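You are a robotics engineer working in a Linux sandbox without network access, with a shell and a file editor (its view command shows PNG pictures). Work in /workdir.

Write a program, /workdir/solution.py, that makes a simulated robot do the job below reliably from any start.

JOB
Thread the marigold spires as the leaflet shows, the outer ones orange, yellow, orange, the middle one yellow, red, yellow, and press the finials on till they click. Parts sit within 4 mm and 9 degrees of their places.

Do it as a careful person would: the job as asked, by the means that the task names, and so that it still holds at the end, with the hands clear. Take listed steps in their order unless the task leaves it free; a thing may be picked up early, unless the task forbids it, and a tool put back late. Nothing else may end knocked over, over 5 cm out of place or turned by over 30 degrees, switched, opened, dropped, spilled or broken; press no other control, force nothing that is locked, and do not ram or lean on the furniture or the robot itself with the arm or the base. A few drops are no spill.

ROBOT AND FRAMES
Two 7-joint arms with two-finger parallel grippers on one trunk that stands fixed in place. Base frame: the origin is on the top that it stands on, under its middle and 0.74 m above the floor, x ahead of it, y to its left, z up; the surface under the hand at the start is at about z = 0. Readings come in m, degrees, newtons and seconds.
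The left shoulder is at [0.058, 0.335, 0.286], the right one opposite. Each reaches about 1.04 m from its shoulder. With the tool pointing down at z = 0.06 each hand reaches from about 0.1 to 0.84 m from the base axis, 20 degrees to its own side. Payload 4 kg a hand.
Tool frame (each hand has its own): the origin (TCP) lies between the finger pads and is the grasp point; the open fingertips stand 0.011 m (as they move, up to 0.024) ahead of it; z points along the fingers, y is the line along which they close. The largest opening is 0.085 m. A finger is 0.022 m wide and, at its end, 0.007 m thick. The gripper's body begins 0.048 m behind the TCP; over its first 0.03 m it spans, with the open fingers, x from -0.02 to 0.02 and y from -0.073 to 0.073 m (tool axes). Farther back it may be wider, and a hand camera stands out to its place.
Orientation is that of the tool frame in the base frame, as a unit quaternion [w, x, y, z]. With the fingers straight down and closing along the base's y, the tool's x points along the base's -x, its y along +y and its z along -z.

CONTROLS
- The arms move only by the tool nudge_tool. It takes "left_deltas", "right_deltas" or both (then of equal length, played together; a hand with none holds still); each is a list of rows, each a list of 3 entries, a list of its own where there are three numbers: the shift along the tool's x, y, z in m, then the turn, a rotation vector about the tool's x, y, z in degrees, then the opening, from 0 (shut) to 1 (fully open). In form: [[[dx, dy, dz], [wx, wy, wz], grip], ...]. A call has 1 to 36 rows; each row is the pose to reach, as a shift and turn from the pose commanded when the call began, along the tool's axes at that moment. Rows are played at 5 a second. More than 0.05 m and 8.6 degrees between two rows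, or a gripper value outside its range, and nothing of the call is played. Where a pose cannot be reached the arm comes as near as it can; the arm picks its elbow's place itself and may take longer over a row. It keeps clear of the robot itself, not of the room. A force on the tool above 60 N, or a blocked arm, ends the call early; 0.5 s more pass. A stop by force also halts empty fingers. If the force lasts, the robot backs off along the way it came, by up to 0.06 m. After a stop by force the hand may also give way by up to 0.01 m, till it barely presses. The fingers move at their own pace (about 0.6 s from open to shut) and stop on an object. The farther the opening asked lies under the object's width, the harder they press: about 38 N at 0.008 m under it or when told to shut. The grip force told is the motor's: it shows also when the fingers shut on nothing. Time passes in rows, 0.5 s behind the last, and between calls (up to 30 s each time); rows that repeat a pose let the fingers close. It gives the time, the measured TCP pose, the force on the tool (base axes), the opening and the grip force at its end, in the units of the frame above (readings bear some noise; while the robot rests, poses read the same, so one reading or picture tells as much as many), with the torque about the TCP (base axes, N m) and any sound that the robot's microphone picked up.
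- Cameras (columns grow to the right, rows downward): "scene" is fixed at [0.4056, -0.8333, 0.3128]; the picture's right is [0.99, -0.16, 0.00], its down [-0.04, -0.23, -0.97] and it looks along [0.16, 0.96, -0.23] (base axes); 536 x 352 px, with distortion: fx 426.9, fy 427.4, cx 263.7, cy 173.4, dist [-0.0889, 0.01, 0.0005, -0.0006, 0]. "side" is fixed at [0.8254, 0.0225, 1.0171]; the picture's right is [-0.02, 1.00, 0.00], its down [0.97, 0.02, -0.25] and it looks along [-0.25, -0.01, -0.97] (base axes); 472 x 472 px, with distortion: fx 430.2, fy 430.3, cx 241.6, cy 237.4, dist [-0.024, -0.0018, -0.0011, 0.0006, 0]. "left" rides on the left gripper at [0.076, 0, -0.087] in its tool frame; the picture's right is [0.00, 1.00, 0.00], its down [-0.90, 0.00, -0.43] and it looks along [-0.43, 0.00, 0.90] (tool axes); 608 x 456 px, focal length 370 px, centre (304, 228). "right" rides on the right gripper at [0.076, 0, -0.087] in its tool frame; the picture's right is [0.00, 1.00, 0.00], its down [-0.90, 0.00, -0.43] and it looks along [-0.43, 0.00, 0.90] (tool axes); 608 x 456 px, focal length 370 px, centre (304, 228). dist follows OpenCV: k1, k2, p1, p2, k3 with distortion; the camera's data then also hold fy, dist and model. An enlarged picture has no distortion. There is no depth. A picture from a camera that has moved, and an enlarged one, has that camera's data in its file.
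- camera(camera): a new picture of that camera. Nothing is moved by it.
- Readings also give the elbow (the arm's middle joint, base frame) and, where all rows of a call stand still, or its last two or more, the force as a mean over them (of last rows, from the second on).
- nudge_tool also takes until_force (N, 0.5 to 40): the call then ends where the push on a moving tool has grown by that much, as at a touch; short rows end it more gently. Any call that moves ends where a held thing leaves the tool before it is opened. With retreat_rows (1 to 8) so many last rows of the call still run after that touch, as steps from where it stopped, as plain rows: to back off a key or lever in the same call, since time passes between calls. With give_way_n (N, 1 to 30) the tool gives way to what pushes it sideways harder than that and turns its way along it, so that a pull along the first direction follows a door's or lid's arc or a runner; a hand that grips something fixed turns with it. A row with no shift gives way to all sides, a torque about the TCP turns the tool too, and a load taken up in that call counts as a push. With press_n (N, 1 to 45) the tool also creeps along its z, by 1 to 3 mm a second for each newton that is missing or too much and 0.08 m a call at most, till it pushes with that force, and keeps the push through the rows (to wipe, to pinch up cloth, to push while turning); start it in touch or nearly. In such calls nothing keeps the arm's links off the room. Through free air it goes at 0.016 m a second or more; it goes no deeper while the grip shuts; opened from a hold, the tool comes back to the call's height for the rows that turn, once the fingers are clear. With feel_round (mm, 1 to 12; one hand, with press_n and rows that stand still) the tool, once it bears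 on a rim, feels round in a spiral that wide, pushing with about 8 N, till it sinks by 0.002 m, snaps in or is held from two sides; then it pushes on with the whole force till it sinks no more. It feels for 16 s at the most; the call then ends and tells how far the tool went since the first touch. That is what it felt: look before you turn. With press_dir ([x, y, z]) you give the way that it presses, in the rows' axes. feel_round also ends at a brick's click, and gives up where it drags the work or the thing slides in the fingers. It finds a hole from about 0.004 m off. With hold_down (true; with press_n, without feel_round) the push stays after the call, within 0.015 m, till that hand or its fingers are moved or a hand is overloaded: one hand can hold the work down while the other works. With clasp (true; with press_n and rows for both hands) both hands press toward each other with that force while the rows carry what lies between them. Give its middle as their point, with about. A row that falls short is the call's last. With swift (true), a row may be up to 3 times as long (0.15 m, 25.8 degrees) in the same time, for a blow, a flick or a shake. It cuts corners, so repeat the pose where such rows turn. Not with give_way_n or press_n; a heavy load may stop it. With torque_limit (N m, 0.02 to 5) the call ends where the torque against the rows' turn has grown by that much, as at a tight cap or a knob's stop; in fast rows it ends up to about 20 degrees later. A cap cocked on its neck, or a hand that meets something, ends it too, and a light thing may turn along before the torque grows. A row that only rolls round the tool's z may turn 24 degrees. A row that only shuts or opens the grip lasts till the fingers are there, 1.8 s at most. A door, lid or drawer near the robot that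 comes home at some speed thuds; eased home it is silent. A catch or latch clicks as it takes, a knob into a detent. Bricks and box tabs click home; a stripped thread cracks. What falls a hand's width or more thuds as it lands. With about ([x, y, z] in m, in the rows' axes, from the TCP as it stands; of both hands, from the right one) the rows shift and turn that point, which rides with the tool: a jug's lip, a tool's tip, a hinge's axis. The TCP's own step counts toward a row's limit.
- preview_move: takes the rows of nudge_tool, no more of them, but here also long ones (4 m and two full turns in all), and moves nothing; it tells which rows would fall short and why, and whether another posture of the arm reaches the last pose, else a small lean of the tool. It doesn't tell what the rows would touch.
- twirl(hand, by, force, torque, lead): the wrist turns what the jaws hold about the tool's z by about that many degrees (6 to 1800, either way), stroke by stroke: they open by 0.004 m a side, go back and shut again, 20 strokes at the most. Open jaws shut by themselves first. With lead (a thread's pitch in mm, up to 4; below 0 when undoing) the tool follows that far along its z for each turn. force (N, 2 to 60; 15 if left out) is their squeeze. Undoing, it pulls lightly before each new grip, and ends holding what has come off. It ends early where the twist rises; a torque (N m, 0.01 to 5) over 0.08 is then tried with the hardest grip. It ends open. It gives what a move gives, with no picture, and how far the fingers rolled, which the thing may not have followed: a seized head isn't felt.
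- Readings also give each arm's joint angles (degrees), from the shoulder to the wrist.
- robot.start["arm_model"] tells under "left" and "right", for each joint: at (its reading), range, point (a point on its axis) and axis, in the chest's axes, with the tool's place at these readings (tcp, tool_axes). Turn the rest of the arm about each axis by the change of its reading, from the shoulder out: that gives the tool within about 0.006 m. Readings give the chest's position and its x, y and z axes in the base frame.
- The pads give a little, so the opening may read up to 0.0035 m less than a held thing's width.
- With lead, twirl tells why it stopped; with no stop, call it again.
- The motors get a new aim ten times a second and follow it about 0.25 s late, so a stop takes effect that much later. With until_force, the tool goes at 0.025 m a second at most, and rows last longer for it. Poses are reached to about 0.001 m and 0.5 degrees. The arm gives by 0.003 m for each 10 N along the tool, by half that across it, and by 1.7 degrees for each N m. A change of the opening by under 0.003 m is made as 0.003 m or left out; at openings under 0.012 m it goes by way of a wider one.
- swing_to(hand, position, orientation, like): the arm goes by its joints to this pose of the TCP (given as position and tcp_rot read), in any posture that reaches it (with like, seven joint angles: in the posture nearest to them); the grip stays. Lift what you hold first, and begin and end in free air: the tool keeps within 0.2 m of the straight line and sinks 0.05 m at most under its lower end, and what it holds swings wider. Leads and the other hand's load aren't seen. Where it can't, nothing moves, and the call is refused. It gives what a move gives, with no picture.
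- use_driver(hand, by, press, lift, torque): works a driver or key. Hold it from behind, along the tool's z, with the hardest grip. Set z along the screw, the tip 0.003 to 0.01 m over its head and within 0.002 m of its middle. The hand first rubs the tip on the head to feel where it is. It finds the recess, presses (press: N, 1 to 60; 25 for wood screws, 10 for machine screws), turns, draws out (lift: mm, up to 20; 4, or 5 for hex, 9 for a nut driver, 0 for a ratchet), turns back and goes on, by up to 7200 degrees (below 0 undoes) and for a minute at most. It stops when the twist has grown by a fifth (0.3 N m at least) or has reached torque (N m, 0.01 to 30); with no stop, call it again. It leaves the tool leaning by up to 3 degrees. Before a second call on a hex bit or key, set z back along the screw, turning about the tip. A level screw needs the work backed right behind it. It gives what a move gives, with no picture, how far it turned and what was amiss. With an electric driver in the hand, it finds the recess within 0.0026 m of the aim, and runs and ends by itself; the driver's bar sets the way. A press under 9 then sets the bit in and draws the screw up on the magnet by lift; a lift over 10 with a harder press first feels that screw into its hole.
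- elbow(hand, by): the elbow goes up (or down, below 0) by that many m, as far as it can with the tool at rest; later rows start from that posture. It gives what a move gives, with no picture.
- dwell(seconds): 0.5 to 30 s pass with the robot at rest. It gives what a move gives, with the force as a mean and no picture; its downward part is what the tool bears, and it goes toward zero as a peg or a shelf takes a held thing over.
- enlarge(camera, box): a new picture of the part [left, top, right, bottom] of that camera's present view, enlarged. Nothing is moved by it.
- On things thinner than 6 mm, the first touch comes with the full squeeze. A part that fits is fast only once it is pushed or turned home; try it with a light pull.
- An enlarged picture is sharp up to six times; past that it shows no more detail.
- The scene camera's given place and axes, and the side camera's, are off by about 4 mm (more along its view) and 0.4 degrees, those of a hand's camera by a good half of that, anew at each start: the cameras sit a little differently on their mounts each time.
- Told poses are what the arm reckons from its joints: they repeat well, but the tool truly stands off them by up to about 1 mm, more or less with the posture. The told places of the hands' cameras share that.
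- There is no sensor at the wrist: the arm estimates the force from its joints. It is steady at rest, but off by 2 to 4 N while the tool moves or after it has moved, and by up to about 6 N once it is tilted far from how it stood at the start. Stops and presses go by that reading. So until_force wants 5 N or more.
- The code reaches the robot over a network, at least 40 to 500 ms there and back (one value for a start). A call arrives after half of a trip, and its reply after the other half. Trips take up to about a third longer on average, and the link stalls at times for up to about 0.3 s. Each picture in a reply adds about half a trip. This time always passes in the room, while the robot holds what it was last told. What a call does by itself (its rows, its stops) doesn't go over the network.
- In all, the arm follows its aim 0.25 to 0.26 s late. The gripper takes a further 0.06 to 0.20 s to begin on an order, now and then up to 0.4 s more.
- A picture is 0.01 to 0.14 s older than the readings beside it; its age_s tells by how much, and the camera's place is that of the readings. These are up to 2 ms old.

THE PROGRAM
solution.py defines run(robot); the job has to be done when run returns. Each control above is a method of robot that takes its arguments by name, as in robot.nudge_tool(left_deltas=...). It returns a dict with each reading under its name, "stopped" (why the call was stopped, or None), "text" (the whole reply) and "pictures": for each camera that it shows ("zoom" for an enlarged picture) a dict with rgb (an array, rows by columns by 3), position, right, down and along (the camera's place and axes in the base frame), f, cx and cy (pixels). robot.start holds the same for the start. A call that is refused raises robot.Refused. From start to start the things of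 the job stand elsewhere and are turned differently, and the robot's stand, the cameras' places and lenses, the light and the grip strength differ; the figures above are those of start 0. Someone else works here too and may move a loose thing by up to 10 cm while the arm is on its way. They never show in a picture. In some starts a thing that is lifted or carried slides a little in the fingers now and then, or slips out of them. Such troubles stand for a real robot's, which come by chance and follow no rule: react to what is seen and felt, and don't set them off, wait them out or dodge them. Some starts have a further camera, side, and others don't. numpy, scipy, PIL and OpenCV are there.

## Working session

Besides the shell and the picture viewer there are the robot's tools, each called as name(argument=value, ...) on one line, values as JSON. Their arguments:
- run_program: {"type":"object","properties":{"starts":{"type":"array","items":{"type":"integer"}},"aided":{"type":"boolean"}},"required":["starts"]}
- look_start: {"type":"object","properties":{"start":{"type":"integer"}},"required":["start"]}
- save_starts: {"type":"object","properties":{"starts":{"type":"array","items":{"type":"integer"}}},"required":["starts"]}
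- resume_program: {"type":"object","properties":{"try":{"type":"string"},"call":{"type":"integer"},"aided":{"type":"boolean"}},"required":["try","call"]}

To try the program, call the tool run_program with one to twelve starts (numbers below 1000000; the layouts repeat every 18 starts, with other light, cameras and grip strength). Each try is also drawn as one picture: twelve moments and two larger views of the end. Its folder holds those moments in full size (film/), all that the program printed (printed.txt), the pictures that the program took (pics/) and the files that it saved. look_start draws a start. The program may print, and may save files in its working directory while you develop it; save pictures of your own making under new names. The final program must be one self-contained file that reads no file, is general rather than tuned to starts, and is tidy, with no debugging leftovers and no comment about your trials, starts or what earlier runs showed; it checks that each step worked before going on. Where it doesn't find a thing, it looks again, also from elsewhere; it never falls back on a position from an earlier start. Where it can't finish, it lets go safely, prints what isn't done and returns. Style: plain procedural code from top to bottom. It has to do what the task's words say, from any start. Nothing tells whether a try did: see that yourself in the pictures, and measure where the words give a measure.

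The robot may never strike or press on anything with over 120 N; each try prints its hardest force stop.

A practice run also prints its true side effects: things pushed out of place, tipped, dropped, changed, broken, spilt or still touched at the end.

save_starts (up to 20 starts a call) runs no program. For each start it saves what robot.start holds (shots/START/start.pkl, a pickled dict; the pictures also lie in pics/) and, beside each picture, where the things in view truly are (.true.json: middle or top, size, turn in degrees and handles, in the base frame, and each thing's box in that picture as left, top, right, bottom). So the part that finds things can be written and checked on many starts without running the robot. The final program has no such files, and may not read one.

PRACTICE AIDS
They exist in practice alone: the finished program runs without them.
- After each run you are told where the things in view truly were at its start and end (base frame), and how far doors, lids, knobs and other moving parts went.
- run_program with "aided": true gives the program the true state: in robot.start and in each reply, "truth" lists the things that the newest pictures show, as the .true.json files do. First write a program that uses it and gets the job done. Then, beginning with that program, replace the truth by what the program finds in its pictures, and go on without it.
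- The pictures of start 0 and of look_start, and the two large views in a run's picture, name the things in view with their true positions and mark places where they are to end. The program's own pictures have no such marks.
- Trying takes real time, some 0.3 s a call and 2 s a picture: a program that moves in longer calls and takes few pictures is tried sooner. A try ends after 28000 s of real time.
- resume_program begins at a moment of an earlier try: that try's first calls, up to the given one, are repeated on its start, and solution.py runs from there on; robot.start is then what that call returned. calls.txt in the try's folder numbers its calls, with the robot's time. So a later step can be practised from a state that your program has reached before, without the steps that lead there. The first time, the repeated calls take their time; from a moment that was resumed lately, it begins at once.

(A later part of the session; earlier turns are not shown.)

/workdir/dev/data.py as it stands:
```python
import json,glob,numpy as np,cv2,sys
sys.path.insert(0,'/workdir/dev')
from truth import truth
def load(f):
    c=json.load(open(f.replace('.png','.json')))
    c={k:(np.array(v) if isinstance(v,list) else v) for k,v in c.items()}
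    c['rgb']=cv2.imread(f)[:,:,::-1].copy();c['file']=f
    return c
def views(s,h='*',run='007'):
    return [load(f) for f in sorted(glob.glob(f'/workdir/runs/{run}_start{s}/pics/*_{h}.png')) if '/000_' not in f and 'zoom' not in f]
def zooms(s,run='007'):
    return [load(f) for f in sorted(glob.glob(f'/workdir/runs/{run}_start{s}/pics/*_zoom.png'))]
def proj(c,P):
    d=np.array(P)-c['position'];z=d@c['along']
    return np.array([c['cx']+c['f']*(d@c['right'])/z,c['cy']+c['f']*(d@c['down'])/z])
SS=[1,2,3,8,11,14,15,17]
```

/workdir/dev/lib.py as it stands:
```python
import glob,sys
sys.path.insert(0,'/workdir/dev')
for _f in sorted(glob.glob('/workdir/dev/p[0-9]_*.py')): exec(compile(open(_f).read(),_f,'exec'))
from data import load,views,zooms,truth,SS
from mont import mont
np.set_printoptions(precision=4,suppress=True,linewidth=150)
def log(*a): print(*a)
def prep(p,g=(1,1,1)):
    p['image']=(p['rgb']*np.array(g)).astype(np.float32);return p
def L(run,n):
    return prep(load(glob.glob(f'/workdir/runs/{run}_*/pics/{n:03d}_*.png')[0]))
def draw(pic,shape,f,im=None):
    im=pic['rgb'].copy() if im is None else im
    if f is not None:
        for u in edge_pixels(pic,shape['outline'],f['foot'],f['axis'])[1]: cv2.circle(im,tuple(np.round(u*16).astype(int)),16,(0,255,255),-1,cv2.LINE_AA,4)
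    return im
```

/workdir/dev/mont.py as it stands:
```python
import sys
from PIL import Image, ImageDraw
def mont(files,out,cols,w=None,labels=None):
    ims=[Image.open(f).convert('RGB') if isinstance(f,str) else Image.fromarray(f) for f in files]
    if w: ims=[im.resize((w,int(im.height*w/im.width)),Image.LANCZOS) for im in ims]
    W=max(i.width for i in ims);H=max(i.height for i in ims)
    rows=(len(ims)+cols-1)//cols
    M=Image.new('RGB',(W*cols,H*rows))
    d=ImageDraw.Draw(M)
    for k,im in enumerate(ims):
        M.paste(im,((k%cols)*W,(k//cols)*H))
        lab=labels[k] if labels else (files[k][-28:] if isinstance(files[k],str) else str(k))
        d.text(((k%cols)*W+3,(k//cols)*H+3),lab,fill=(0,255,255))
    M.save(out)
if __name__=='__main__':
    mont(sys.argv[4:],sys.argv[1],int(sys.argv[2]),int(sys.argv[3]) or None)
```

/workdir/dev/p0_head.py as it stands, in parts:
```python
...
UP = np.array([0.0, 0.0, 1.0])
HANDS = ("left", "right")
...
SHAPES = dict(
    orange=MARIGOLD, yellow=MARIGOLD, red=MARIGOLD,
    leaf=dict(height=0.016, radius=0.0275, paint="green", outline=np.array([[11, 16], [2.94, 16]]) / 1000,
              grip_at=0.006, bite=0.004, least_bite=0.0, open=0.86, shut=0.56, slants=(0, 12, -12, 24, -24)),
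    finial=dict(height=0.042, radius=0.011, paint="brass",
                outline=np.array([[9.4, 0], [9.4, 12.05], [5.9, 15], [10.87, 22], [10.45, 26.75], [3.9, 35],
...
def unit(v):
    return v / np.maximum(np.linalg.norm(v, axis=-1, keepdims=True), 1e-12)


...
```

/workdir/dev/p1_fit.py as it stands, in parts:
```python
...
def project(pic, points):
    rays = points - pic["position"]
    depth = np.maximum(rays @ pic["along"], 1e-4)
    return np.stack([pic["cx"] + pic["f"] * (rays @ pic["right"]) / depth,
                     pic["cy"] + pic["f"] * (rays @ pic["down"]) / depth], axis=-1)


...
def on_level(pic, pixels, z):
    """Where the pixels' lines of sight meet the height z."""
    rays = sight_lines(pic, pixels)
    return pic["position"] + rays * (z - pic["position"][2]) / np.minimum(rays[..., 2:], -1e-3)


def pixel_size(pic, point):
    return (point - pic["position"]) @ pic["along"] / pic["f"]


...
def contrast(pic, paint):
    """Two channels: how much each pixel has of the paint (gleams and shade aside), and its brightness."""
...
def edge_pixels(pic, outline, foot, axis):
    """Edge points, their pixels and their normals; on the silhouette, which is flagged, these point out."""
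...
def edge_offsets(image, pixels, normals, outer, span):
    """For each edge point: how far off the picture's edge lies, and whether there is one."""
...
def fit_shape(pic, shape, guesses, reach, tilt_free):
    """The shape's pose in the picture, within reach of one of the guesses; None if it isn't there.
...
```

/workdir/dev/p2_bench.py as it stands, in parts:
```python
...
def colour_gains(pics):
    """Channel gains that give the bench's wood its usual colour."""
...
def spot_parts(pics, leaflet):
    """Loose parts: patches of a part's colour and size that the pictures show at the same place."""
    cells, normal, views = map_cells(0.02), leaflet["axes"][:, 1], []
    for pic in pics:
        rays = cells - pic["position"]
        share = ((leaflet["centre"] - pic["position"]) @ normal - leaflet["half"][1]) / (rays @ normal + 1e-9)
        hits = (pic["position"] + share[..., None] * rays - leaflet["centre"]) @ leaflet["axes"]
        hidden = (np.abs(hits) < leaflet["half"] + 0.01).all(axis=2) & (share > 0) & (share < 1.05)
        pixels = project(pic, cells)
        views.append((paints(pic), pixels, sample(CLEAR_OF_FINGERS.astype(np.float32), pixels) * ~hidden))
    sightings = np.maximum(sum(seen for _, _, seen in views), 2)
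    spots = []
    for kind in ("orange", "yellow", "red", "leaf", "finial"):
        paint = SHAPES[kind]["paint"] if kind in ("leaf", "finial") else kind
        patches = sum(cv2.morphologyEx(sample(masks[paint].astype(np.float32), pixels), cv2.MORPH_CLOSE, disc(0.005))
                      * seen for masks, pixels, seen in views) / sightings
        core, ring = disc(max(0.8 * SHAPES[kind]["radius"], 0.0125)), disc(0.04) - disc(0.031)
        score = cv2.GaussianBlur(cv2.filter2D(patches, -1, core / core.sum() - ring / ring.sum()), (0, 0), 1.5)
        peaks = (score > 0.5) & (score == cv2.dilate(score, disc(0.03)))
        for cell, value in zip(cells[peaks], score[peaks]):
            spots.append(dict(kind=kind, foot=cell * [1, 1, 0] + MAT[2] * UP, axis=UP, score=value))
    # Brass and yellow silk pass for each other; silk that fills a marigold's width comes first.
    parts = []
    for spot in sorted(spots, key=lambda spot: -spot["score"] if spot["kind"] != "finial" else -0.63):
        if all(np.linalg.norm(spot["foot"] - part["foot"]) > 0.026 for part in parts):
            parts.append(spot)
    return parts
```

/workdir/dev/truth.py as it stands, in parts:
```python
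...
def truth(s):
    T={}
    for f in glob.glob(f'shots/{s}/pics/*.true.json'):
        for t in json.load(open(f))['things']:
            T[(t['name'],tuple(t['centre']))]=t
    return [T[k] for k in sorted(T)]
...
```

```bash
cd /workdir; ls runs | tail -3; wc -l runs/011_start0/log.txt; grep -n -E '^(===|LOST|calibrate|rod|preview|no way|survey|grasp|lay)' runs/011_start0/log.txt | cut -c1-190 | head -90
```

```text
010_start16
010_start17
011_start0
977 runs/011_start0/log.txt
23:survey [('yellow', [0.687, 0.272], 0.93), ('leaf', [0.475, -0.23], 0.93), ('yellow', [0.625, 0.222], 0.93), ('leaf', [0.307, -0.188], 0.92), ('yellow', [0.802, 0.26], 0.92), ('yellow', [0
24:===  leaf rod [0.4973, -0.0342, 0.15] from [0.475, -0.23, 0.008]
33:calibrate right 8 [0.4859, 0.0468] [-1.323, -1.1886, -0.2807] miss 0.0876
46:grasp right slant 0 direct True cost 0.222 z [0.0, 0.0, -1.0] x [0.866, -0.5, 0.0]
62:rod [0.4959, -0.0379, 0.1507] moved [1.6374, -5.202, 0.733] miss 0.0151
73:===  leaf rod [0.4859, 0.0468, 0.15] from [0.3075, -0.1875, 0.008]
82:grasp right slant 0 direct True cost 0.6289 z [0.0, 0.0, -1.0] x [0.866, -0.5, 0.0]
98:rod [0.4859, 0.0467, 0.1499] moved [0.0228, -0.1367, -0.0756] miss 0.0061
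109:===  leaf rod [0.4776, 0.1264, 0.15] from [0.2725, -0.095, 0.008]
118:grasp right slant 0 direct True cost 0.8367 z [0.2265, -0.2002, -0.9532] x [0.7945, -0.5282, 0.2997]
134:rod [0.4766, 0.131, 0.1501] moved [-0.9897, 4.621, 0.0784] miss 0.0206
151:rod [0.4765, 0.1312, 0.15] moved [-0.0786, 0.1891, -0.0706] miss 0.0152
162:===  orange rod [0.4959, -0.0379, 0.1507] from [0.7375, 0.21, 0.008]
172:calibrate left 8 [0.4872, 0.0483] [0.1791, -1.3402, 4.6947] miss 0.369
181:grasp left slant 0 direct False cost 20.3818 z [0.0, 0.0, -1.0] x [0.9914, -0.1305, 0.0]
189:lay down [(0.0, [0.344, -0.099, 0.009], [0.0, 0.0, 1.0]), (0.0, [0.344, -0.099, 0.009], [0.0, 0.0, 1.0]), (0.0, [0.344, -0.099, 0.009], [0.0, 0.0, 1.0])]
195:===  orange rod [0.4972, -0.0363, 0.1508] from [0.3436, -0.0989, 0.008]
204:grasp left slant 0 direct True cost 2.8 z [0.0, 0.0, -1.0] x [-0.866, -0.5, 0.0]
220:rod [0.4969, -0.0361, 0.1497] moved [-0.2838, 0.2053, -1.0805] miss 0.0623
233:===  yellow rod [0.4872, 0.0483, 0.15] from [0.6875, 0.2725, 0.008]
242:grasp left slant 0 direct False cost 19.05 z [0.0, 0.0, -1.0] x [-0.6088, -0.7934, 0.0]
250:lay down [(0.0, [0.344, -0.099, 0.009], [0.0, 0.0, 1.0]), (0.0, [0.344, -0.099, 0.009], [0.0, 0.0, 1.0]), (0.0, [0.344, -0.099, 0.009], [0.0, 0.0, 1.0])]
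256:===  yellow rod [0.4872, 0.0483, 0.15] from [0.3436, -0.0989, 0.008]
265:grasp left slant 0 direct False cost 19.0 z [0.0, 0.0, -1.0] x [-0.866, -0.5, 0.0]
273:lay down [(0.0, [0.344, -0.099, 0.009], [0.0, 0.0, 1.0]), (0.0, [0.344, -0.099, 0.009], [0.0, 0.0, 1.0]), (0.0, [0.344, -0.099, 0.009], [0.0, 0.0, 1.0])]
278:===  yellow rod [0.4872, 0.0483, 0.15] from [0.3436, -0.0989, 0.008]
287:grasp left slant 0 direct False cost 19.0 z [0.0, 0.0, -1.0] x [-0.866, -0.5, 0.0]
295:lay down [(0.0, [0.344, -0.099, 0.009], [0.0, 0.0, 1.0]), (0.0, [0.344, -0.099, 0.009], [0.0, 0.0, 1.0]), (0.0, [0.344, -0.099, 0.009], [0.0, 0.0, 1.0])]
300:===  yellow rod [0.4872, 0.0483, 0.15] from [0.3436, -0.0989, 0.008]
309:grasp left slant 0 direct True cost 2.8 z [0.0, 0.0, -1.0] x [-0.866, -0.5, 0.0]
325:rod [0.4868, 0.0481, 0.1498] moved [-0.4137, -0.2249, -0.1937] miss 0.0694
338:===  orange rod [0.4778, 0.1328, 0.1501] from [0.675, 0.16, 0.008]
347:grasp left slant 0 direct True cost 2.9 z [0.0, 0.0, -1.0] x [-0.0, -1.0, 0.0]
363:rod [0.4762, 0.1324, 0.1495] moved [-1.6307, -0.4461, -0.5401] miss 0.0708
393:survey [('yellow', [0.627, 0.222], 0.94), ('yellow', [0.802, 0.26], 0.93), ('yellow', [0.85, 0.197], 0.92), ('orange', [0.725, 0.097], 0.9), ('orange', [0.787, 0.147], 0.9), ('red', [0.7
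394:===  orange rod [0.4803, 0.1274, 0.15] from [0.725, 0.0975, 0.008]
403:grasp left slant 0 direct True cost 4.728 z [0.0, 0.0, -1.0] x [-0.2588, 0.9659, 0.0]
419:rod [0.4764, 0.1327, 0.1504] moved [-3.9658, 5.3106, 0.3988] miss 0.0803
432:===  yellow rod [0.4971, -0.0317, 0.15] from [0.6275, 0.2225, 0.008]
441:grasp left slant 0 direct False cost 19.2 z [0.0, 0.0, -1.0] x [0.0, 1.0, 0.0]
449:lay down [(0.2, [0.344, -0.099, 0.009], [0.0, 0.0, 1.0]), (0.2, [0.344, -0.099, 0.009], [0.0, 0.0, 1.0]), (0.2, [0.344, -0.099, 0.009], [0.0, 0.0, 1.0])]
450:preview left [0.3409, -0.1012, 0.0786] left hand would fall short: row 14, 15, 16, 17, 18, 19, 20, 21, 22 (row 14: joint 6, 7 at its end (1 is at the shoulder); short by 0.008 m and 75.0
451:preview left [0.3409, -0.1012, 0.0786] left hand would fall short: row 14, 15, 16, 17, 18, 19, 20, 21, 22, 23 (row 14: joint 6, 7 at its end (1 is at the shoulder); short by 0.008 m and 
452:preview left [0.3409, -0.1012, 0.0786] left hand would fall short: row 15, 16, 17, 18, 19, 20, 21, 22, 23, 24 (row 15: joint 6, 7 at its end (1 is at the shoulder); short by 0.008 m and 
453:no way left [0.3409, -0.1012, 0.0786]
454:preview left [0.3424, -0.1023, 0.0786] left hand would fall short: row 14, 15, 16, 17, 18, 19, 20 (row 14: joint 6, 7 at its end (1 is at the shoulder); short by 0.009 m and 79.0 degrees
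455:preview left [0.3424, -0.1023, 0.0786] left hand would fall short: row 14, 15, 16, 17, 18, 19, 20, 21 (row 14: joint 6, 7 at its end (1 is at the shoulder); short by 0.01 m and 88.0 degr
456:preview left [0.3424, -0.1023, 0.0786] left hand would fall short: row 15, 16, 17, 18, 19, 20, 21, 22 (row 15: joint 6, 7 at its end (1 is at the shoulder); short by 0.01 m and 89.0 degr
457:no way left [0.3424, -0.1023, 0.0786]
463:===  yellow rod [0.4971, -0.0317, 0.15] from [0.3436, -0.0989, 0.008]
472:grasp left slant 0 direct True cost 2.0 z [0.0, 0.0, -1.0] x [-0.0, -1.0, 0.0]
488:rod [0.4971, -0.0355, 0.1499] moved [0.0282, -3.7345, -0.0794] miss 0.0232
499:===  red rod [0.4887, 0.0478, 0.15] from [0.7525, 0.3225, 0.008]
508:grasp left slant 0 direct True cost 3.483 z [0.0, 0.0, -1.0] x [-0.0, -1.0, 0.0]
524:rod [0.4859, 0.0484, 0.1503] moved [-2.7773, 0.5973, 0.2801] miss 0.0405
537:===  yellow rod [0.4764, 0.1327, 0.1504] from [0.8025, 0.26, 0.008]
542:preview left [0.7964, 0.2723, 0.0819] left hand would fall short: row 14, 15, 16, 17, 18, 19, 20, 21, 22 (row 14: joint 7 at its end (1 is at the shoulder); short by 0.009 m and 69.0 deg
543:preview left [0.7964, 0.2723, 0.0819] left hand would fall short: row 14, 15, 16, 17, 18, 19, 20, 21, 22, 23 (row 14: joint 7 at its end (1 is at the shoulder); short by 0.008 m and 70.0
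544:preview left [0.7964, 0.2723, 0.0819] left hand would fall short: row 14, 15, 16, 17, 18, 19, 20, 21, 22, 23, 24 (row 14: joint 6, 7 at its end (1 is at the shoulder); short by 0.009 m a
545:no way left [0.7964, 0.2723, 0.0819]
546:preview left [0.7955, 0.271, 0.0819] left hand would fall short: row 13, 14, 15, 16, 17, 18, 19, 20, 21, 22 (row 13: joint 6, 7 at its end (1 is at the shoulder); short by 0.009 m and 73
547:preview left [0.7955, 0.271, 0.0819] left hand would fall short: row 13, 14, 15, 16, 17, 18, 19, 20, 21, 22, 23 (row 13: joint 6, 7 at its end (1 is at the shoulder); short by 0.009 m an
548:preview left [0.7955, 0.271, 0.0819] left hand would fall short: row 15, 16, 17, 18, 19, 20, 21, 22, 23, 24, 25 (row 15: joint 6, 7 at its end (1 is at the shoulder); short by 0.007 m an
549:no way left [0.7955, 0.271, 0.0819]
555:grasp left slant -12 direct True cost 5.425 z [0.2061, -0.0271, -0.9781] x [0.9698, -0.1277, 0.2079]
571:rod [0.4752, 0.132, 0.1499] moved [-1.1962, -0.7203, -0.4988] miss 0.0793
584:===  orange rod [0.4971, -0.0355, 0.1499] from [0.7875, 0.1475, 0.008]
593:grasp left slant 24 direct False cost 20.3408 z [0.3522, 0.2034, -0.9135] x [-0.7912, -0.4568, -0.4067]
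601:lay down [(0.2, [0.344, -0.099, 0.009], [0.0, 0.0, 1.0]), (0.2, [0.344, -0.099, 0.009], [0.0, 0.0, 1.0]), (0.2, [0.344, -0.099, 0.009], [0.0, 0.0, 1.0])]
607:===  orange rod [0.4971, -0.0355, 0.1499] from [0.3436, -0.0989, 0.008]
630:survey [('yellow', [0.852, 0.197], 0.92), ('orange', [0.335, -0.103], 0.91), ('orange', [0.372, 0.017], 0.66), ('finial', [0.31, -0.29], 0.81), ('finial', [0.407, -0.258], 0.81), ('finia
631:===  orange rod [0.4971, -0.0317, 0.15] from [0.3725, 0.0175, 0.008]
652:survey [('yellow', [0.852, 0.197], 0.93), ('orange', [0.335, -0.1], 0.9), ('orange', [0.372, 0.017], 0.66), ('finial', [0.31, -0.29], 0.78), ('finial', [0.41, -0.255], 0.78), ('finial', 
653:===  orange rod [0.4971, -0.0317, 0.15] from [0.335, -0.1, 0.008]
662:grasp left slant 0 direct True cost 2.8 z [0.0, 0.0, -1.0] x [1.0, -0.0, 0.0]
678:rod [0.4971, -0.0361, 0.1495] moved [0.0652, -4.3356, -0.4583] miss 0.0307
691:===  yellow rod [0.4887, 0.0478, 0.15] from [0.8525, 0.1975, 0.008]
700:grasp left slant 24 direct False cost 20.775 z [0.3227, -0.2476, -0.9135] x [-0.7248, 0.5561, -0.4067]
708:lay down [(0.2, [0.254, -0.206, 0.009], [0.0, 0.0, 1.0]), (0.2, [0.254, -0.206, 0.009], [0.0, 0.0, 1.0]), (0.2, [0.254, -0.206, 0.009], [0.0, 0.0, 1.0])]
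714:===  yellow rod [0.4887, 0.0478, 0.15] from [0.2536, -0.2061, 0.008]
723:grasp left slant 0 direct True cost 2.2 z [0.0, 0.0, -1.0] x [0.7071, 0.7071, 0.0]
739:rod [0.4863, 0.0483, 0.1507] moved [-2.3806, 0.5201, 0.7097] miss 0.0479
752:===  orange rod [0.4803, 0.1274, 0.15] from [0.3725, 0.0175, 0.008]
773:survey [('orange', [0.37, 0.017], 0.64), ('finial', [0.31, -0.293], 0.81), ('finial', [0.407, -0.258], 0.79), ('finial', [0.447, -0.173], 0.77)]
774:===  orange rod [0.4806, 0.1249, 0.15] from [0.37, 0.0175, 0.008]
783:grasp left slant 24 direct True cost 6.4432 z [-0.087, -0.1183, -0.9892] x [-0.5859, -0.797, 0.1469]
801:survey [('orange', [0.372, 0.017], 0.67), ('finial', [0.31, -0.29], 0.81), ('finial', [0.407, -0.258], 0.8), ('finial', [0.447, -0.173], 0.78)]
802:===  orange rod [0.4803, 0.1274, 0.15] from [0.3725, 0.0175, 0.008]
823:survey [('orange', [0.372, 0.017], 0.66), ('finial', [0.31, -0.29], 0.8), ('finial', [0.41, -0.255], 0.78), ('finial', [0.445, -0.173], 0.78)]
824:===  orange rod [0.4803, 0.1274, 0.15] from [0.3725, 0.0175, 0.008]
```

View /workdir/runs/011_start0/film.png

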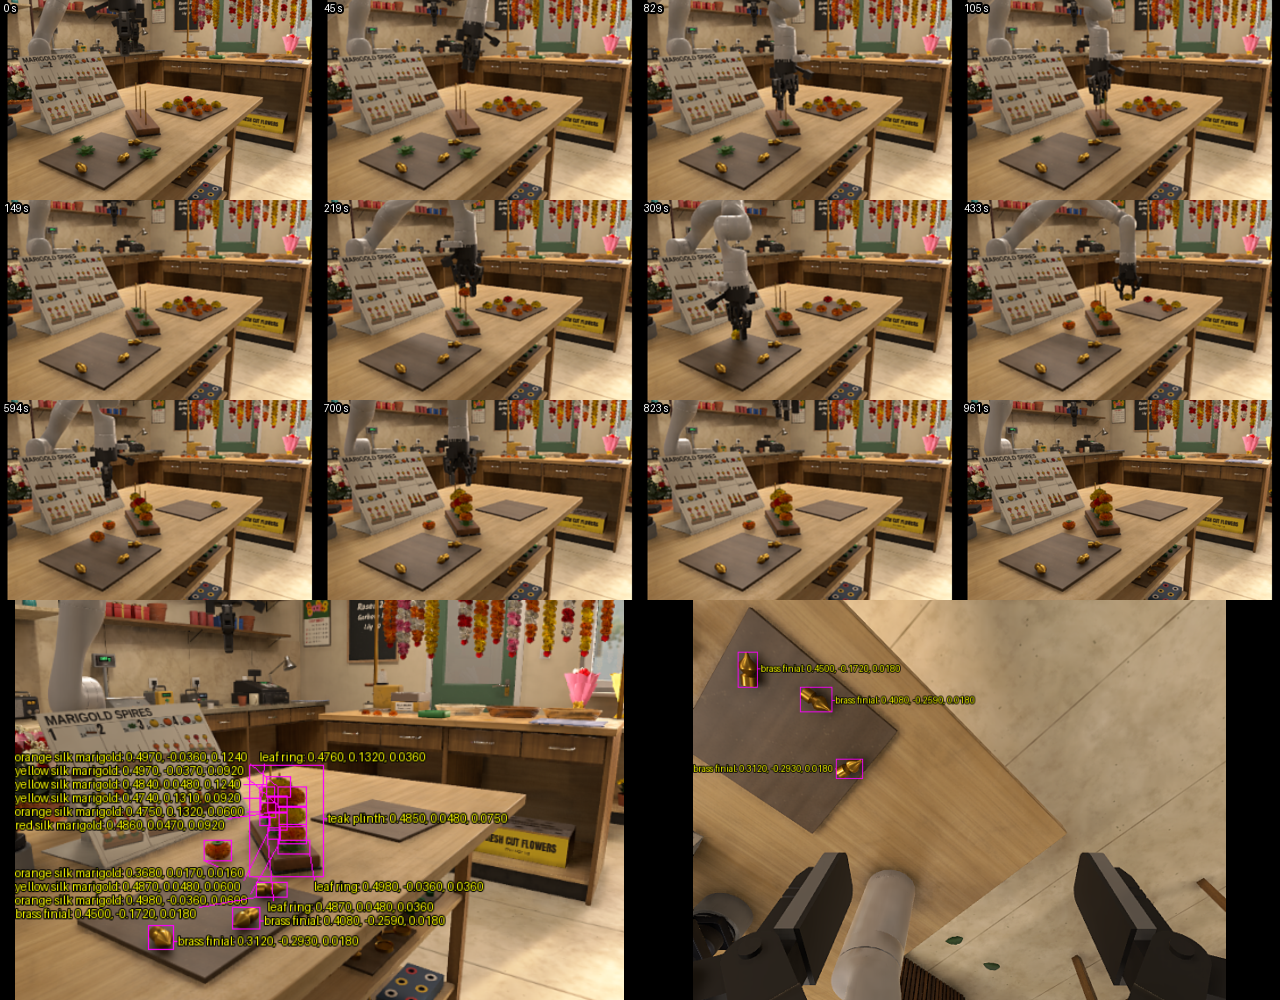

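```bash
cd /workdir; sed -n '338,378p' runs/011_start0/log.txt | sed 's/\["\(left\|right\) joints allow[^]]*\]"\]//' | cut -c1-260; echo; sed -n '607,616p' runs/011_start0/log.txt | sed 's/\["\(left\|right\) joints allow[^]]*\]"\]//' | cut -c1-260
```

```text
===  orange rod [0.4778, 0.1328, 0.1501] from [0.675, 0.16, 0.008]
move left 6 [0.675, 0.16, 0.144] err [-1.4, -3.0, -1.2] 0.5 F [-0.2, -0.9, -1.3] 0.0639 0.1 [2, 58, -38, 52, 32, 79, 104]  t=340
   fit [0.679, 0.1626, -0.0017] [-0.0135, 0.0365, 0.9992] agree 0.88 painted 1.00
measure orange [0.6788, 0.1632, 0.0143] tilt 2.2 az 110 truth (10.3, [2.8, 2.2, -9.7], 0)
   colour 1.00
move left 7 [0.6786, 0.1638, 0.0813] err [-1.8, -3.1, -0.6] 0.3 F [-0.3, -0.4, -2.2] 0.0639 0.1 [5, 60, -27, 56, 25, 69, 62]  t=342
   fit [0.6754, 0.1645, 0.0018] [0.0177, 0.0017, 0.9998] agree 0.99 painted 1.00
measure orange [0.6757, 0.1645, 0.0177] tilt 1.0 az 5 truth (7.2, [-0.3, 3.5, -6.3], 0)
   colour 0.99
grasp left slant 0 direct True cost 2.9 z [0.0, 0.0, -1.0] x [-0.0, -1.0, 0.0]
move left 2 [0.676, 0.1646, 0.0662] err [-1.7, -2.8, -0.7] 0.4 F [0.4, -0.5, -2.0] 0.0639 0.0 [4, 61, -29, 57, 27, 68, 60]  t=343
move left 7 [0.676, 0.1646, 0.0312] err [-2.0, -2.5, -1.0] 0.4 F [0.3, 0.5, -1.5] 0.0639 0.0 [4, 63, -28, 59, 28, 64, 60]  t=345
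   fit [0.6761, 0.1646, 0.004] [0.0032, 0.005, 1.0] agree 0.96 painted 1.00
measure orange [0.6762, 0.1647, 0.02] tilt 0.3 az 57 truth (5.5, [0.2, 3.7, -4.0], 0)
   colour 0.94
move left 4 [0.676, 0.1646, 0.0312] err [-1.9, -2.6, -1.0] 0.4 F [0.3, 0.5, -1.4] 0.044 30.0 [4, 63, -28, 59, 28, 64, 60]  t=347
move left 3 [0.676, 0.1646, 0.0712] err [-2.1, -2.8, 0.1] 0.4 F [0.3, -1.3, -1.8] 0.044 29.6 [4, 60, -28, 57, 26, 68, 61]  t=349
move left 8 [0.4258, 0.1358, 0.2137] err [-1.1, -1.9, 1.0] 0.4 F [-0.5, -1.7, -1.5] 0.044 29.7 [1, 25, -38, 99, 17, 63, 52]  t=351
   fit [0.4243, 0.1363, 0.188] [0.0153, 0.0061, 0.9999] agree 0.96 painted 1.00
measure orange [0.4245, 0.1364, 0.204] tilt 0.9 az 22 truth (5.3, [0.5, 3.4, -4.0], 1)
   colour 0.91
held [-2.2613, 0.4009, 26.7493] [-0.0114, -0.0045, -0.9999]
   fit [0.4795, 0.1366, 0.1416] [-0.0043, -0.0024, 1.0] agree 0.99 painted 1.00
move left 5 [0.5275, 0.125, 0.212] err [-1.3, -2.8, -0.2] 0.4 F [-0.9, -0.4, -0.3] 0.044 29.8 [4, 37, -36, 80, 22, 71, 54]  t=353
   fit [0.4741, 0.1365, 0.1422] [-0.0005, -0.0006, 1.0] agree 0.96 painted 1.00
rod [0.4762, 0.1324, 0.1495] moved [-1.6307, -0.4461, -0.5401] miss 0.0708
move left 5 [0.4762, 0.1298, 0.1833] err [-1.2, -2.0, -0.2] 0.5 F [0.1, -1.4, -1.5] 0.044 29.2 [3, 33, -36, 93, 22, 62, 51]  t=355
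   fit [0.4752, 0.1306, 0.1567] [0.0133, 0.0005, 0.9999] agree 0.97 painted 1.00
measure orange [0.4754, 0.1306, 0.1727] tilt 0.8 az 2 truth (5.6, [0.4, 3.6, -4.3], 0)
   colour 0.91
held [-2.5406, 0.0387, 26.423] [-0.0131, -0.0097, -0.9999]
move left 1 [0.4756, 0.1295, 0.1829] err [-1.1, -1.6, 0.6] 0.2 F [-0.3, -1.1, -1.4] 0.044 29.4 [3, 32, -36, 94, 22, 61, 50]  t=356
move left 15 [0.4756, 0.1295, 0.108] err [-1.1, -2.1, 64.3] 0.3 F [-0.6, -0.9, -0.4] 0.044 29.1 [3, 33, -36, 94, 22, 59, 50] ["left joints allow a turn about the tool's z of: [160.0, -300.0]", "stopped in row 5 (left hand): the force on the tool changed by as 
move left 13 [0.4756, 0.1295, 0.108] err [-0.9, -2.0, 64.3] 0.2 F [0.0, -0.4, -0.3] 0.044 30.0 [3, 33, -35, 94, 22, 59, 50] ["left joints allow a turn about the tool's z of: [160.0, -300.0]", "stopped in row 2 (left hand): the force on the tool changed by as m
move left 13 [0.4756, 0.1295, 0.108] err [-1.0, -2.0, 64.3] 0.2 F [-0.2, -0.8, -0.8] 0.044 29.9 [3, 33, -35, 94, 22, 59, 50] ["left joints allow a turn about the tool's z of: [160.0, -300.0]", "stopped in row 2 (left hand): the force on the tool changed by as 
move left 4 [0.4746, 0.1275, 0.1723] err [0.0, 0.0, 0.0] 0.0 F [0.2, -0.9, -1.3] 0.0639 0.0 [3, 33, -35, 94, 22, 59, 50]  t=361
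move left 3 [0.4756, 0.1295, 0.2029] err [-0.9, -0.4, -0.2] 0.3 F [-0.2, -1.4, -2.6] 0.0639 0.0 [3, 31, -36, 92, 21, 64, 51]  t=362
   colour 0.03
move left 13 [0.4, 0.46, 0.4] err [0.5, 0.2, 0.7] 0.2 F [-1.0, -2.4, -2.2] 0.0639 0.1 [-30, 7, -10, 82, 1, 91, 20]  t=366
move left 6 [0.34, 0.235, 0.39] err [-0.8, -0.6, 0.3] 0.5 F [-0.5, -1.4, -1.5] 0.0848 0.0 [-38, -7, -52, 95, -2, 86, -39] ["left joints allow a turn about the tool's z of: [220.0, -200.0]", "right joints allow a turn about the tool's z of: [190.0, -170.0]"] t=
move right 6 [0.34, -0.235, 0.39] err [-0.6, 0.1, 1.9] 0.4 F [0.0, -0.7, 0.1] 0.0848 0.1 [7, -6, -9, 97, -1, 84, 8] ["left joints allow a turn about the tool's z of: [220.0, -200.0]", "right joints allow a turn about the tool's z of: [190.0, -170.0]"] t=368

===  orange rod [0.4971, -0.0355, 0.1499] from [0.3436, -0.0989, 0.008]
move left 4 [0.3436, -0.0989, 0.144] err [-0.9, -0.7, -0.3] 0.3 F [-1.5, -1.5, -2.3] 0.0636 0.1 [22, 58, -73, 85, 56, 78, 81]  t=566
   fit [0.3428, -0.1004, -0.0062] [-0.0678, -0.0217, 0.9975] agree 0.90 painted 1.00
measure orange [0.3417, -0.1008, 0.0098] tilt 4.1 az -162 truth (15.7, [6.7, 0.2, -14.2], 0)
   colour 1.00
move left 20 [0.3949, 0.4092, 0.3767] err [-1.2, 0.1, -1.0] 0.5 F [-0.2, -1.6, -2.8] 0.0636 0.1 [-71, 13, -72, 88, 12, 88, 16]  t=571
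move left 3 [0.4, 0.46, 0.4] err [-0.2, 0.1, -1.1] 0.3 F [-1.7, -0.9, -2.0] 0.0636 0.1 [-71, 16, -67, 81, 14, 92, 6]  t=572
move left 7 [0.38, 0.205, 0.39] err [-1.1, -0.7, -1.3] 0.1 F [-0.7, -2.1, -2.7] 0.0852 0.0 [-49, 7, -78, 90, 8, 84, -4] ["left joints allow a turn about the tool's z of: [230.0, -170.0]", "right joints allow a turn about the tool's z of: [120.0, -280.0]"] t=57
move right 7 [0.38, -0.205, 0.39] err [-1.0, 0.4, 2.2] 0.6 F [-0.8, 0.5, -0.4] 0.0848 0.0 [-7, 3, -33, 89, 6, 86, -51] ["left joints allow a turn about the tool's z of: [230.0, -170.0]", "right joints allow a turn about the tool's z of: [120.0, -280.0]"] t=574
move left 5 [0.51, 0.115, 0.4] err [-1.1, -0.2, -1.1] 0.2 F [0.2, -0.8, -1.5] 0.0852 0.1 [0, 36, -60, 54, 31, 104, -21] ["left joints allow a turn about the tool's z of: [210.0, -170.0]", "right joints allow a turn about the tool's z of: [130.0, -260.0]"] t=57
```

```bash
cd /workdir; cat > dev/t6.py <<'EOF'
from t3 import *
import lib
lib.log=lambda *a:None
Z=zooms(0,'011');T=[t for t in truth(0) if 'marigold' in t['name'] or 'leaf' in t['name']]
G={h:colour_gains(views(0,h,'011')[:7]) for h in HANDS}
off=dict(right=np.array([-1.323,-1.1886,-0.2807])/1e3,left=np.array([0.1791,-1.3402,4.6947])/1e3)
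print(Z[0].keys())
for z in Z:
    for t in T:
        kind='leaf' if 'leaf' in t['name'] else 'orange';sh=SHAPES[kind];h='right' if kind=='leaf' else 'left'
        if t['tilt']>2: continue
        top=np.array(t['centre'])+UP*sh['height']/2
        if np.linalg.norm(project(z,top)-[304,228])>130 or np.linalg.norm(top-z['position'])>.25: continue
        p=prep(dict(z),G[h]);A=np.column_stack([p['right'],p['down'],p['along']]);p['position']=p['position']+A@off[h]
        f=fit_shape(p,sh,[(top-UP*sh['height'],UP)],.012,6)
        if not f: continue
        c=f['foot']+f['axis']*sh['height'];d=np.linalg.norm(c-p['position']);ray=unit(c-p['position'])
        hit=p['position']+ray*(top[2]-p['position'][2])/ray[2]
        # radii of each ring at the true height
        im=contrast(p,'green');R=[]
        for r in sh['outline'][:,0]:
            pts,px,nr,ou=edge_pixels(p,np.array([[r,0],[r,0]]),hit,UP);sgn=np.sign(((px-project(p,hit))*nr).sum(1))
            o,fd=edge_offsets(im,px,nr,ou,0.0007/pixel_size(p,hit));px2=px+o[:,None]*nr
            q=on_level(p,px2,top[2]);R.append(np.median(np.linalg.norm(q-hit,axis=1)[fd])*1e3)
        print(z['file'][-12:-9],kind,'d %.3f'%d,'scale %.3f'%(d/np.linalg.norm(hit-p['position'])),'hit err',((hit-top)*1e3).round(1)[:2],'ray',ray.round(2),'R',np.round(R,2))
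EOF
cd dev; python3 t6.py
```

```text
dict_keys(['position', 'right', 'down', 'along', 'f', 'cx', 'cy', 'age_s', 'rgb', 'file'])
050 leaf d 0.212 scale 0.999 hit err [-1.5 -1.1] ray [-0.36  0.   -0.93] R [11.02  2.85]
053 leaf d 0.162 scale 0.998 hit err [-1.3 -1.2] ray [-0.41  0.24 -0.88] R [11.04  2.9 ]
057 leaf d 0.120 scale 0.997 hit err [-1.  -1.3] ray [-0.55  0.32 -0.77] R [11.03  2.9 ]
078 leaf d 0.212 scale 1.000 hit err [-0.5 -1.3] ray [-0.31  0.19 -0.93] R [11.02  2.86]
082 leaf d 0.161 scale 0.999 hit err [-0.3 -1.4] ray [-0.42  0.24 -0.88] R [11.02  2.89]
085 leaf d 0.120 scale 1.000 hit err [-0.1 -1.3] ray [-0.56  0.32 -0.77] R [11.03  2.89]
162 orange d 0.219 scale 1.068 hit err [1.3 0.8] ray [-0.38 -0.01 -0.93] R [5.44 2.77]
165 orange d 0.155 scale 1.055 hit err [0.9 0.7] ray [-0.5   0.05 -0.86] R [5.49 2.83]
169 orange d 0.113 scale 1.053 hit err [1.3 0.7] ray [-0.69  0.07 -0.72] R [5.39 2.84]
210 orange d 0.213 scale 1.056 hit err [0.2 0.1] ray [ 0.26  0.27 -0.92] R [5.51 2.73]
213 orange d 0.149 scale 1.044 hit err [0.2 0.4] ray [ 0.29  0.4  -0.87] R [5.52 2.82]
216 orange d 0.108 scale 1.053 hit err [0.1 0.2] ray [ 0.41  0.57 -0.72] R [5.46 2.82]
292 orange d 0.213 scale 1.052 hit err [-0.3 -0.2] ray [ 0.27  0.28 -0.92] R [5.47 2.76]
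295 orange d 0.152 scale 1.050 hit err [ 0.  -0.2] ray [-0.    0.52 -0.85] R [5.49 2.81]
299 orange d 0.109 scale 1.054 hit err [ 0.1 -0.3] ray [ 0.02  0.71 -0.71] R [5.44 2.82]
344 orange d 0.216 scale 1.060 hit err [0.4 0.6] ray [ 0.18 -0.65 -0.73] R [5.39 2.79]
347 orange d 0.148 scale 1.053 hit err [0.4 0.6] ray [ 0.12 -0.46 -0.88] R [5.48 2.85]
350 orange d 0.108 scale 1.054 hit err [0.4 1. ] ray [ 0.18 -0.67 -0.72] R [5.4  2.85]
371 orange d 0.214 scale 1.056 hit err [0.3 0.3] ray [-0.01 -0.37 -0.93] R [5.49 2.76]
374 orange d 0.152 scale 1.046 hit err [0.2 0.2] ray [ 0.01 -0.5  -0.86] R [5.5  2.84]
377 orange d 0.111 scale 1.053 hit err [0.7 0.6] ray [ 0.01 -0.7  -0.71] R [5.42 2.86]
420 orange d 0.211 scale 1.052 hit err [ 0.5 -0.1] ray [ 0.    0.36 -0.93] R [5.53 2.76]
423 orange d 0.148 scale 1.047 hit err [ 0.2 -0.2] ray [ 0.    0.48 -0.88] R [5.52 2.81]
426 orange d 0.107 scale 1.056 hit err [ 0.1 -0.2] ray [ 0.    0.68 -0.74] R [5.46 2.81]
447 orange d 0.214 scale 1.044 hit err [0.4 0.3] ray [ 0.48  0.49 -0.73] R [5.5  2.76]
458 orange d 0.154 scale 1.053 hit err [1.2 0.5] ray [-0.33  0.02 -0.94] R [5.5 2.8]
461 orange d 0.108 scale 1.045 hit err [1.1 0.4] ray [-0.5   0.08 -0.86] R [5.49 2.85]
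481 orange d 0.218 scale 1.061 hit err [0.4 0.6] ray [ 0.6   0.34 -0.73] R [5.41 2.78]
485 orange d 0.154 scale 1.050 hit err [0.5 0.8] ray [ 0.7   0.41 -0.58] R [5.49 2.82]
488 orange d 0.113 scale 1.058 hit err [0.1 1.1] ray [ 0.8   0.47 -0.36] R [5.56 2.71]
581 orange d 0.215 scale 1.056 hit err [0.1 0.2] ray [ 0.47 -0.49 -0.73] R [5.46 2.79]
584 orange d 0.153 scale 1.048 hit err [0.1 0.4] ray [ 0.65 -0.5  -0.58] R [5.47 2.81]
587 orange d 0.112 scale 1.053 hit err [-0.2  0.5] ray [ 0.73 -0.58 -0.37] R [5.44 2.77]
```

```bash
cd /workdir; ls runs/011_start0/pics/*zoom.png | tail -22 | tr '\n' ' ' | sed 's/runs.011_start0.pics.//g'; echo; sed -n '631,637p;774,790p' runs/011_start0/log.txt | sed 's/\["\(left\|right\) joints allow[^]]*\]"\]//' | cut -c1-200; python3 dev/mont.py dev/m2.png 4 400 $(ls runs/011_start0/pics/*zoom.png | tail -12 | head -6) runs/011_start0/pics/{169,085}_zoom.png
```

```text
581_zoom.png 584_zoom.png 587_zoom.png 599_zoom.png 602_zoom.png 605_zoom.png 610_zoom.png 611_zoom.png 613_zoom.png 615_zoom.png 623_zoom.png 626_zoom.png 652_zoom.png 655_zoom.png 682_zoom.png 709_zoom.png 735_zoom.png 762_zoom.png 788_zoom.png 815_zoom.png 842_zoom.png 868_zoom.png 
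===  orange rod [0.4971, -0.0317, 0.15] from [0.3725, 0.0175, 0.008]
move left 12 [0.3725, 0.0175, 0.144] err [-0.5, -0.4, -0.5] 0.2 F [0.2, -0.4, -2.2] 0.0644 0.0 [12, 39, -51, 100, 35, 58, -77]  t=594
   fit [0.3555, 0.0172, -0.0351] [-0.0147, 0.0058, 0.9999] agree 0.68 painted 0.86
measure orange [0.3553, 0.0173, -0.0191] tilt 0.9 az 158 truth (37.3, [-12.7, 0.3, -35.1], 180)
move left 12 [0.4, 0.46, 0.4] err [-1.2, -0.3, -1.4] 0.4 F [-1.5, -0.7, -3.4] 0.0644 0.1 [-75, 20, -77, 81, 19, 94, 0]  t=598
move left 7 [0.36, 0.22, 0.39] err [-0.6, -0.4, -1.3] 0.3 F [-1.8, -2.9, -1.6] 0.0852 0.0 [-85, 4, -109, 93, 6, 84, -25] ["left joints allow a turn about the tool's z of: [260.0, -150.0]", "right join
move right 7 [0.36, -0.22, 0.39] err [-1.2, 0.3, 2.4] 0.3 F [0.6, -0.4, -1.1] 0.0848 0.1 [-25, -2, -44, 93, 0, 84, -19] ["left joints allow a turn about the tool's z of: [260.0, -150.0]", "right joint
===  orange rod [0.4806, 0.1249, 0.15] from [0.37, 0.0175, 0.008]
move left 12 [0.37, 0.0175, 0.144] err [0.4, 1.2, -1.5] 0.2 F [1.1, -0.5, -1.1] 0.0644 0.1 [-112, -33, -141, 101, -25, 54, -19]  t=731
   fit [0.3556, 0.0037, -0.0057] [0.3178, 0.4322, 0.8439] agree 0.68 painted 1.00
measure orange [0.3607, 0.0107, 0.0078] tilt 32.4 az 54 truth (12.7, [-7.3, -6.3, -8.2], 180)
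   colour 0.79
move left 18 [0.3659, 0.0176, 0.0742] err [1.1, 1.9, -1.2] 0.3 F [-0.6, -2.3, -2.0] 0.0639 0.1 [-124, -38, -152, 108, -37, 45, 122]  t=736
   fit [0.3662, 0.0098, -0.0192] [0.2754, 0.4622, 0.8429] agree 0.53 painted 0.78
measure orange [0.3706, 0.0172, -0.0057] tilt 32.6 az 59 truth (21.9, [2.6, 0.2, -21.7], 180)
   colour 0.63
grasp left slant 24 direct True cost 6.4432 z [-0.087, -0.1183, -0.9892] x [-0.5859, -0.797, 0.1469]
move left 18 [0.4, 0.46, 0.4] err [-0.2, 0.4, -0.9] 0.3 F [0.0, -2.8, -3.0] 0.0644 0.1 [-148, -19, -100, 81, -19, 95, 46]  t=741
move left 7 [0.38, 0.205, 0.39] err [-0.2, 0.5, -0.9] 0.5 F [-0.4, -1.7, -2.3] 0.0852 0.1 [-92, -5, -104, 90, -6, 84, 13] ["left joints allow a turn about the tool's z of: [160.0, -240.0]", "right joi
move right 7 [0.38, -0.205, 0.39] err [-0.4, 0.4, 2.4] 0.4 F [0.2, 0.1, -0.2] 0.0848 0.1 [-93, -34, -68, 88, -32, 98, -4] ["left joints allow a turn about the tool's z of: [160.0, -240.0]", "right joi
move left 5 [0.51, 0.115, 0.4] err [-0.5, 0.4, -0.9] 0.2 F [1.0, -2.1, -1.9] 0.0852 0.1 [-129, -35, -116, 54, -32, 106, 23] ["left joints allow a turn about the tool's z of: [170.0, -210.0]", "right j
move right 5 [0.51, -0.115, 0.4] err [0.2, 1.2, 3.2] 0.3 F [-1.3, 0.1, -0.8] 0.0848 0.0 [-126, -42, -96, 52, -47, 113, -19] ["left joints allow a turn about the tool's z of: [170.0, -210.0]", "right j
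move left 6 [0.55, 0.345, 0.4] err [-0.1, 1.7, 0.1] 0.1 F [-0.4, -1.0, -3.0] 0.0852 0.0 [-156, -34, -117, 56, -31, 105, 51] ["left joints allow a turn about the tool's z of: [140.0, -240.0]", "right j
move right 6 [0.55, -0.345, 0.4] err [-0.1, 0.7, 3.5] 0.3 F [-0.1, 0.3, 0.0] 0.0848 0.1 [-153, -39, -102, 55, -41, 110, 6] ["left joints allow a turn about the tool's z of: [140.0, -240.0]", "right jo
```

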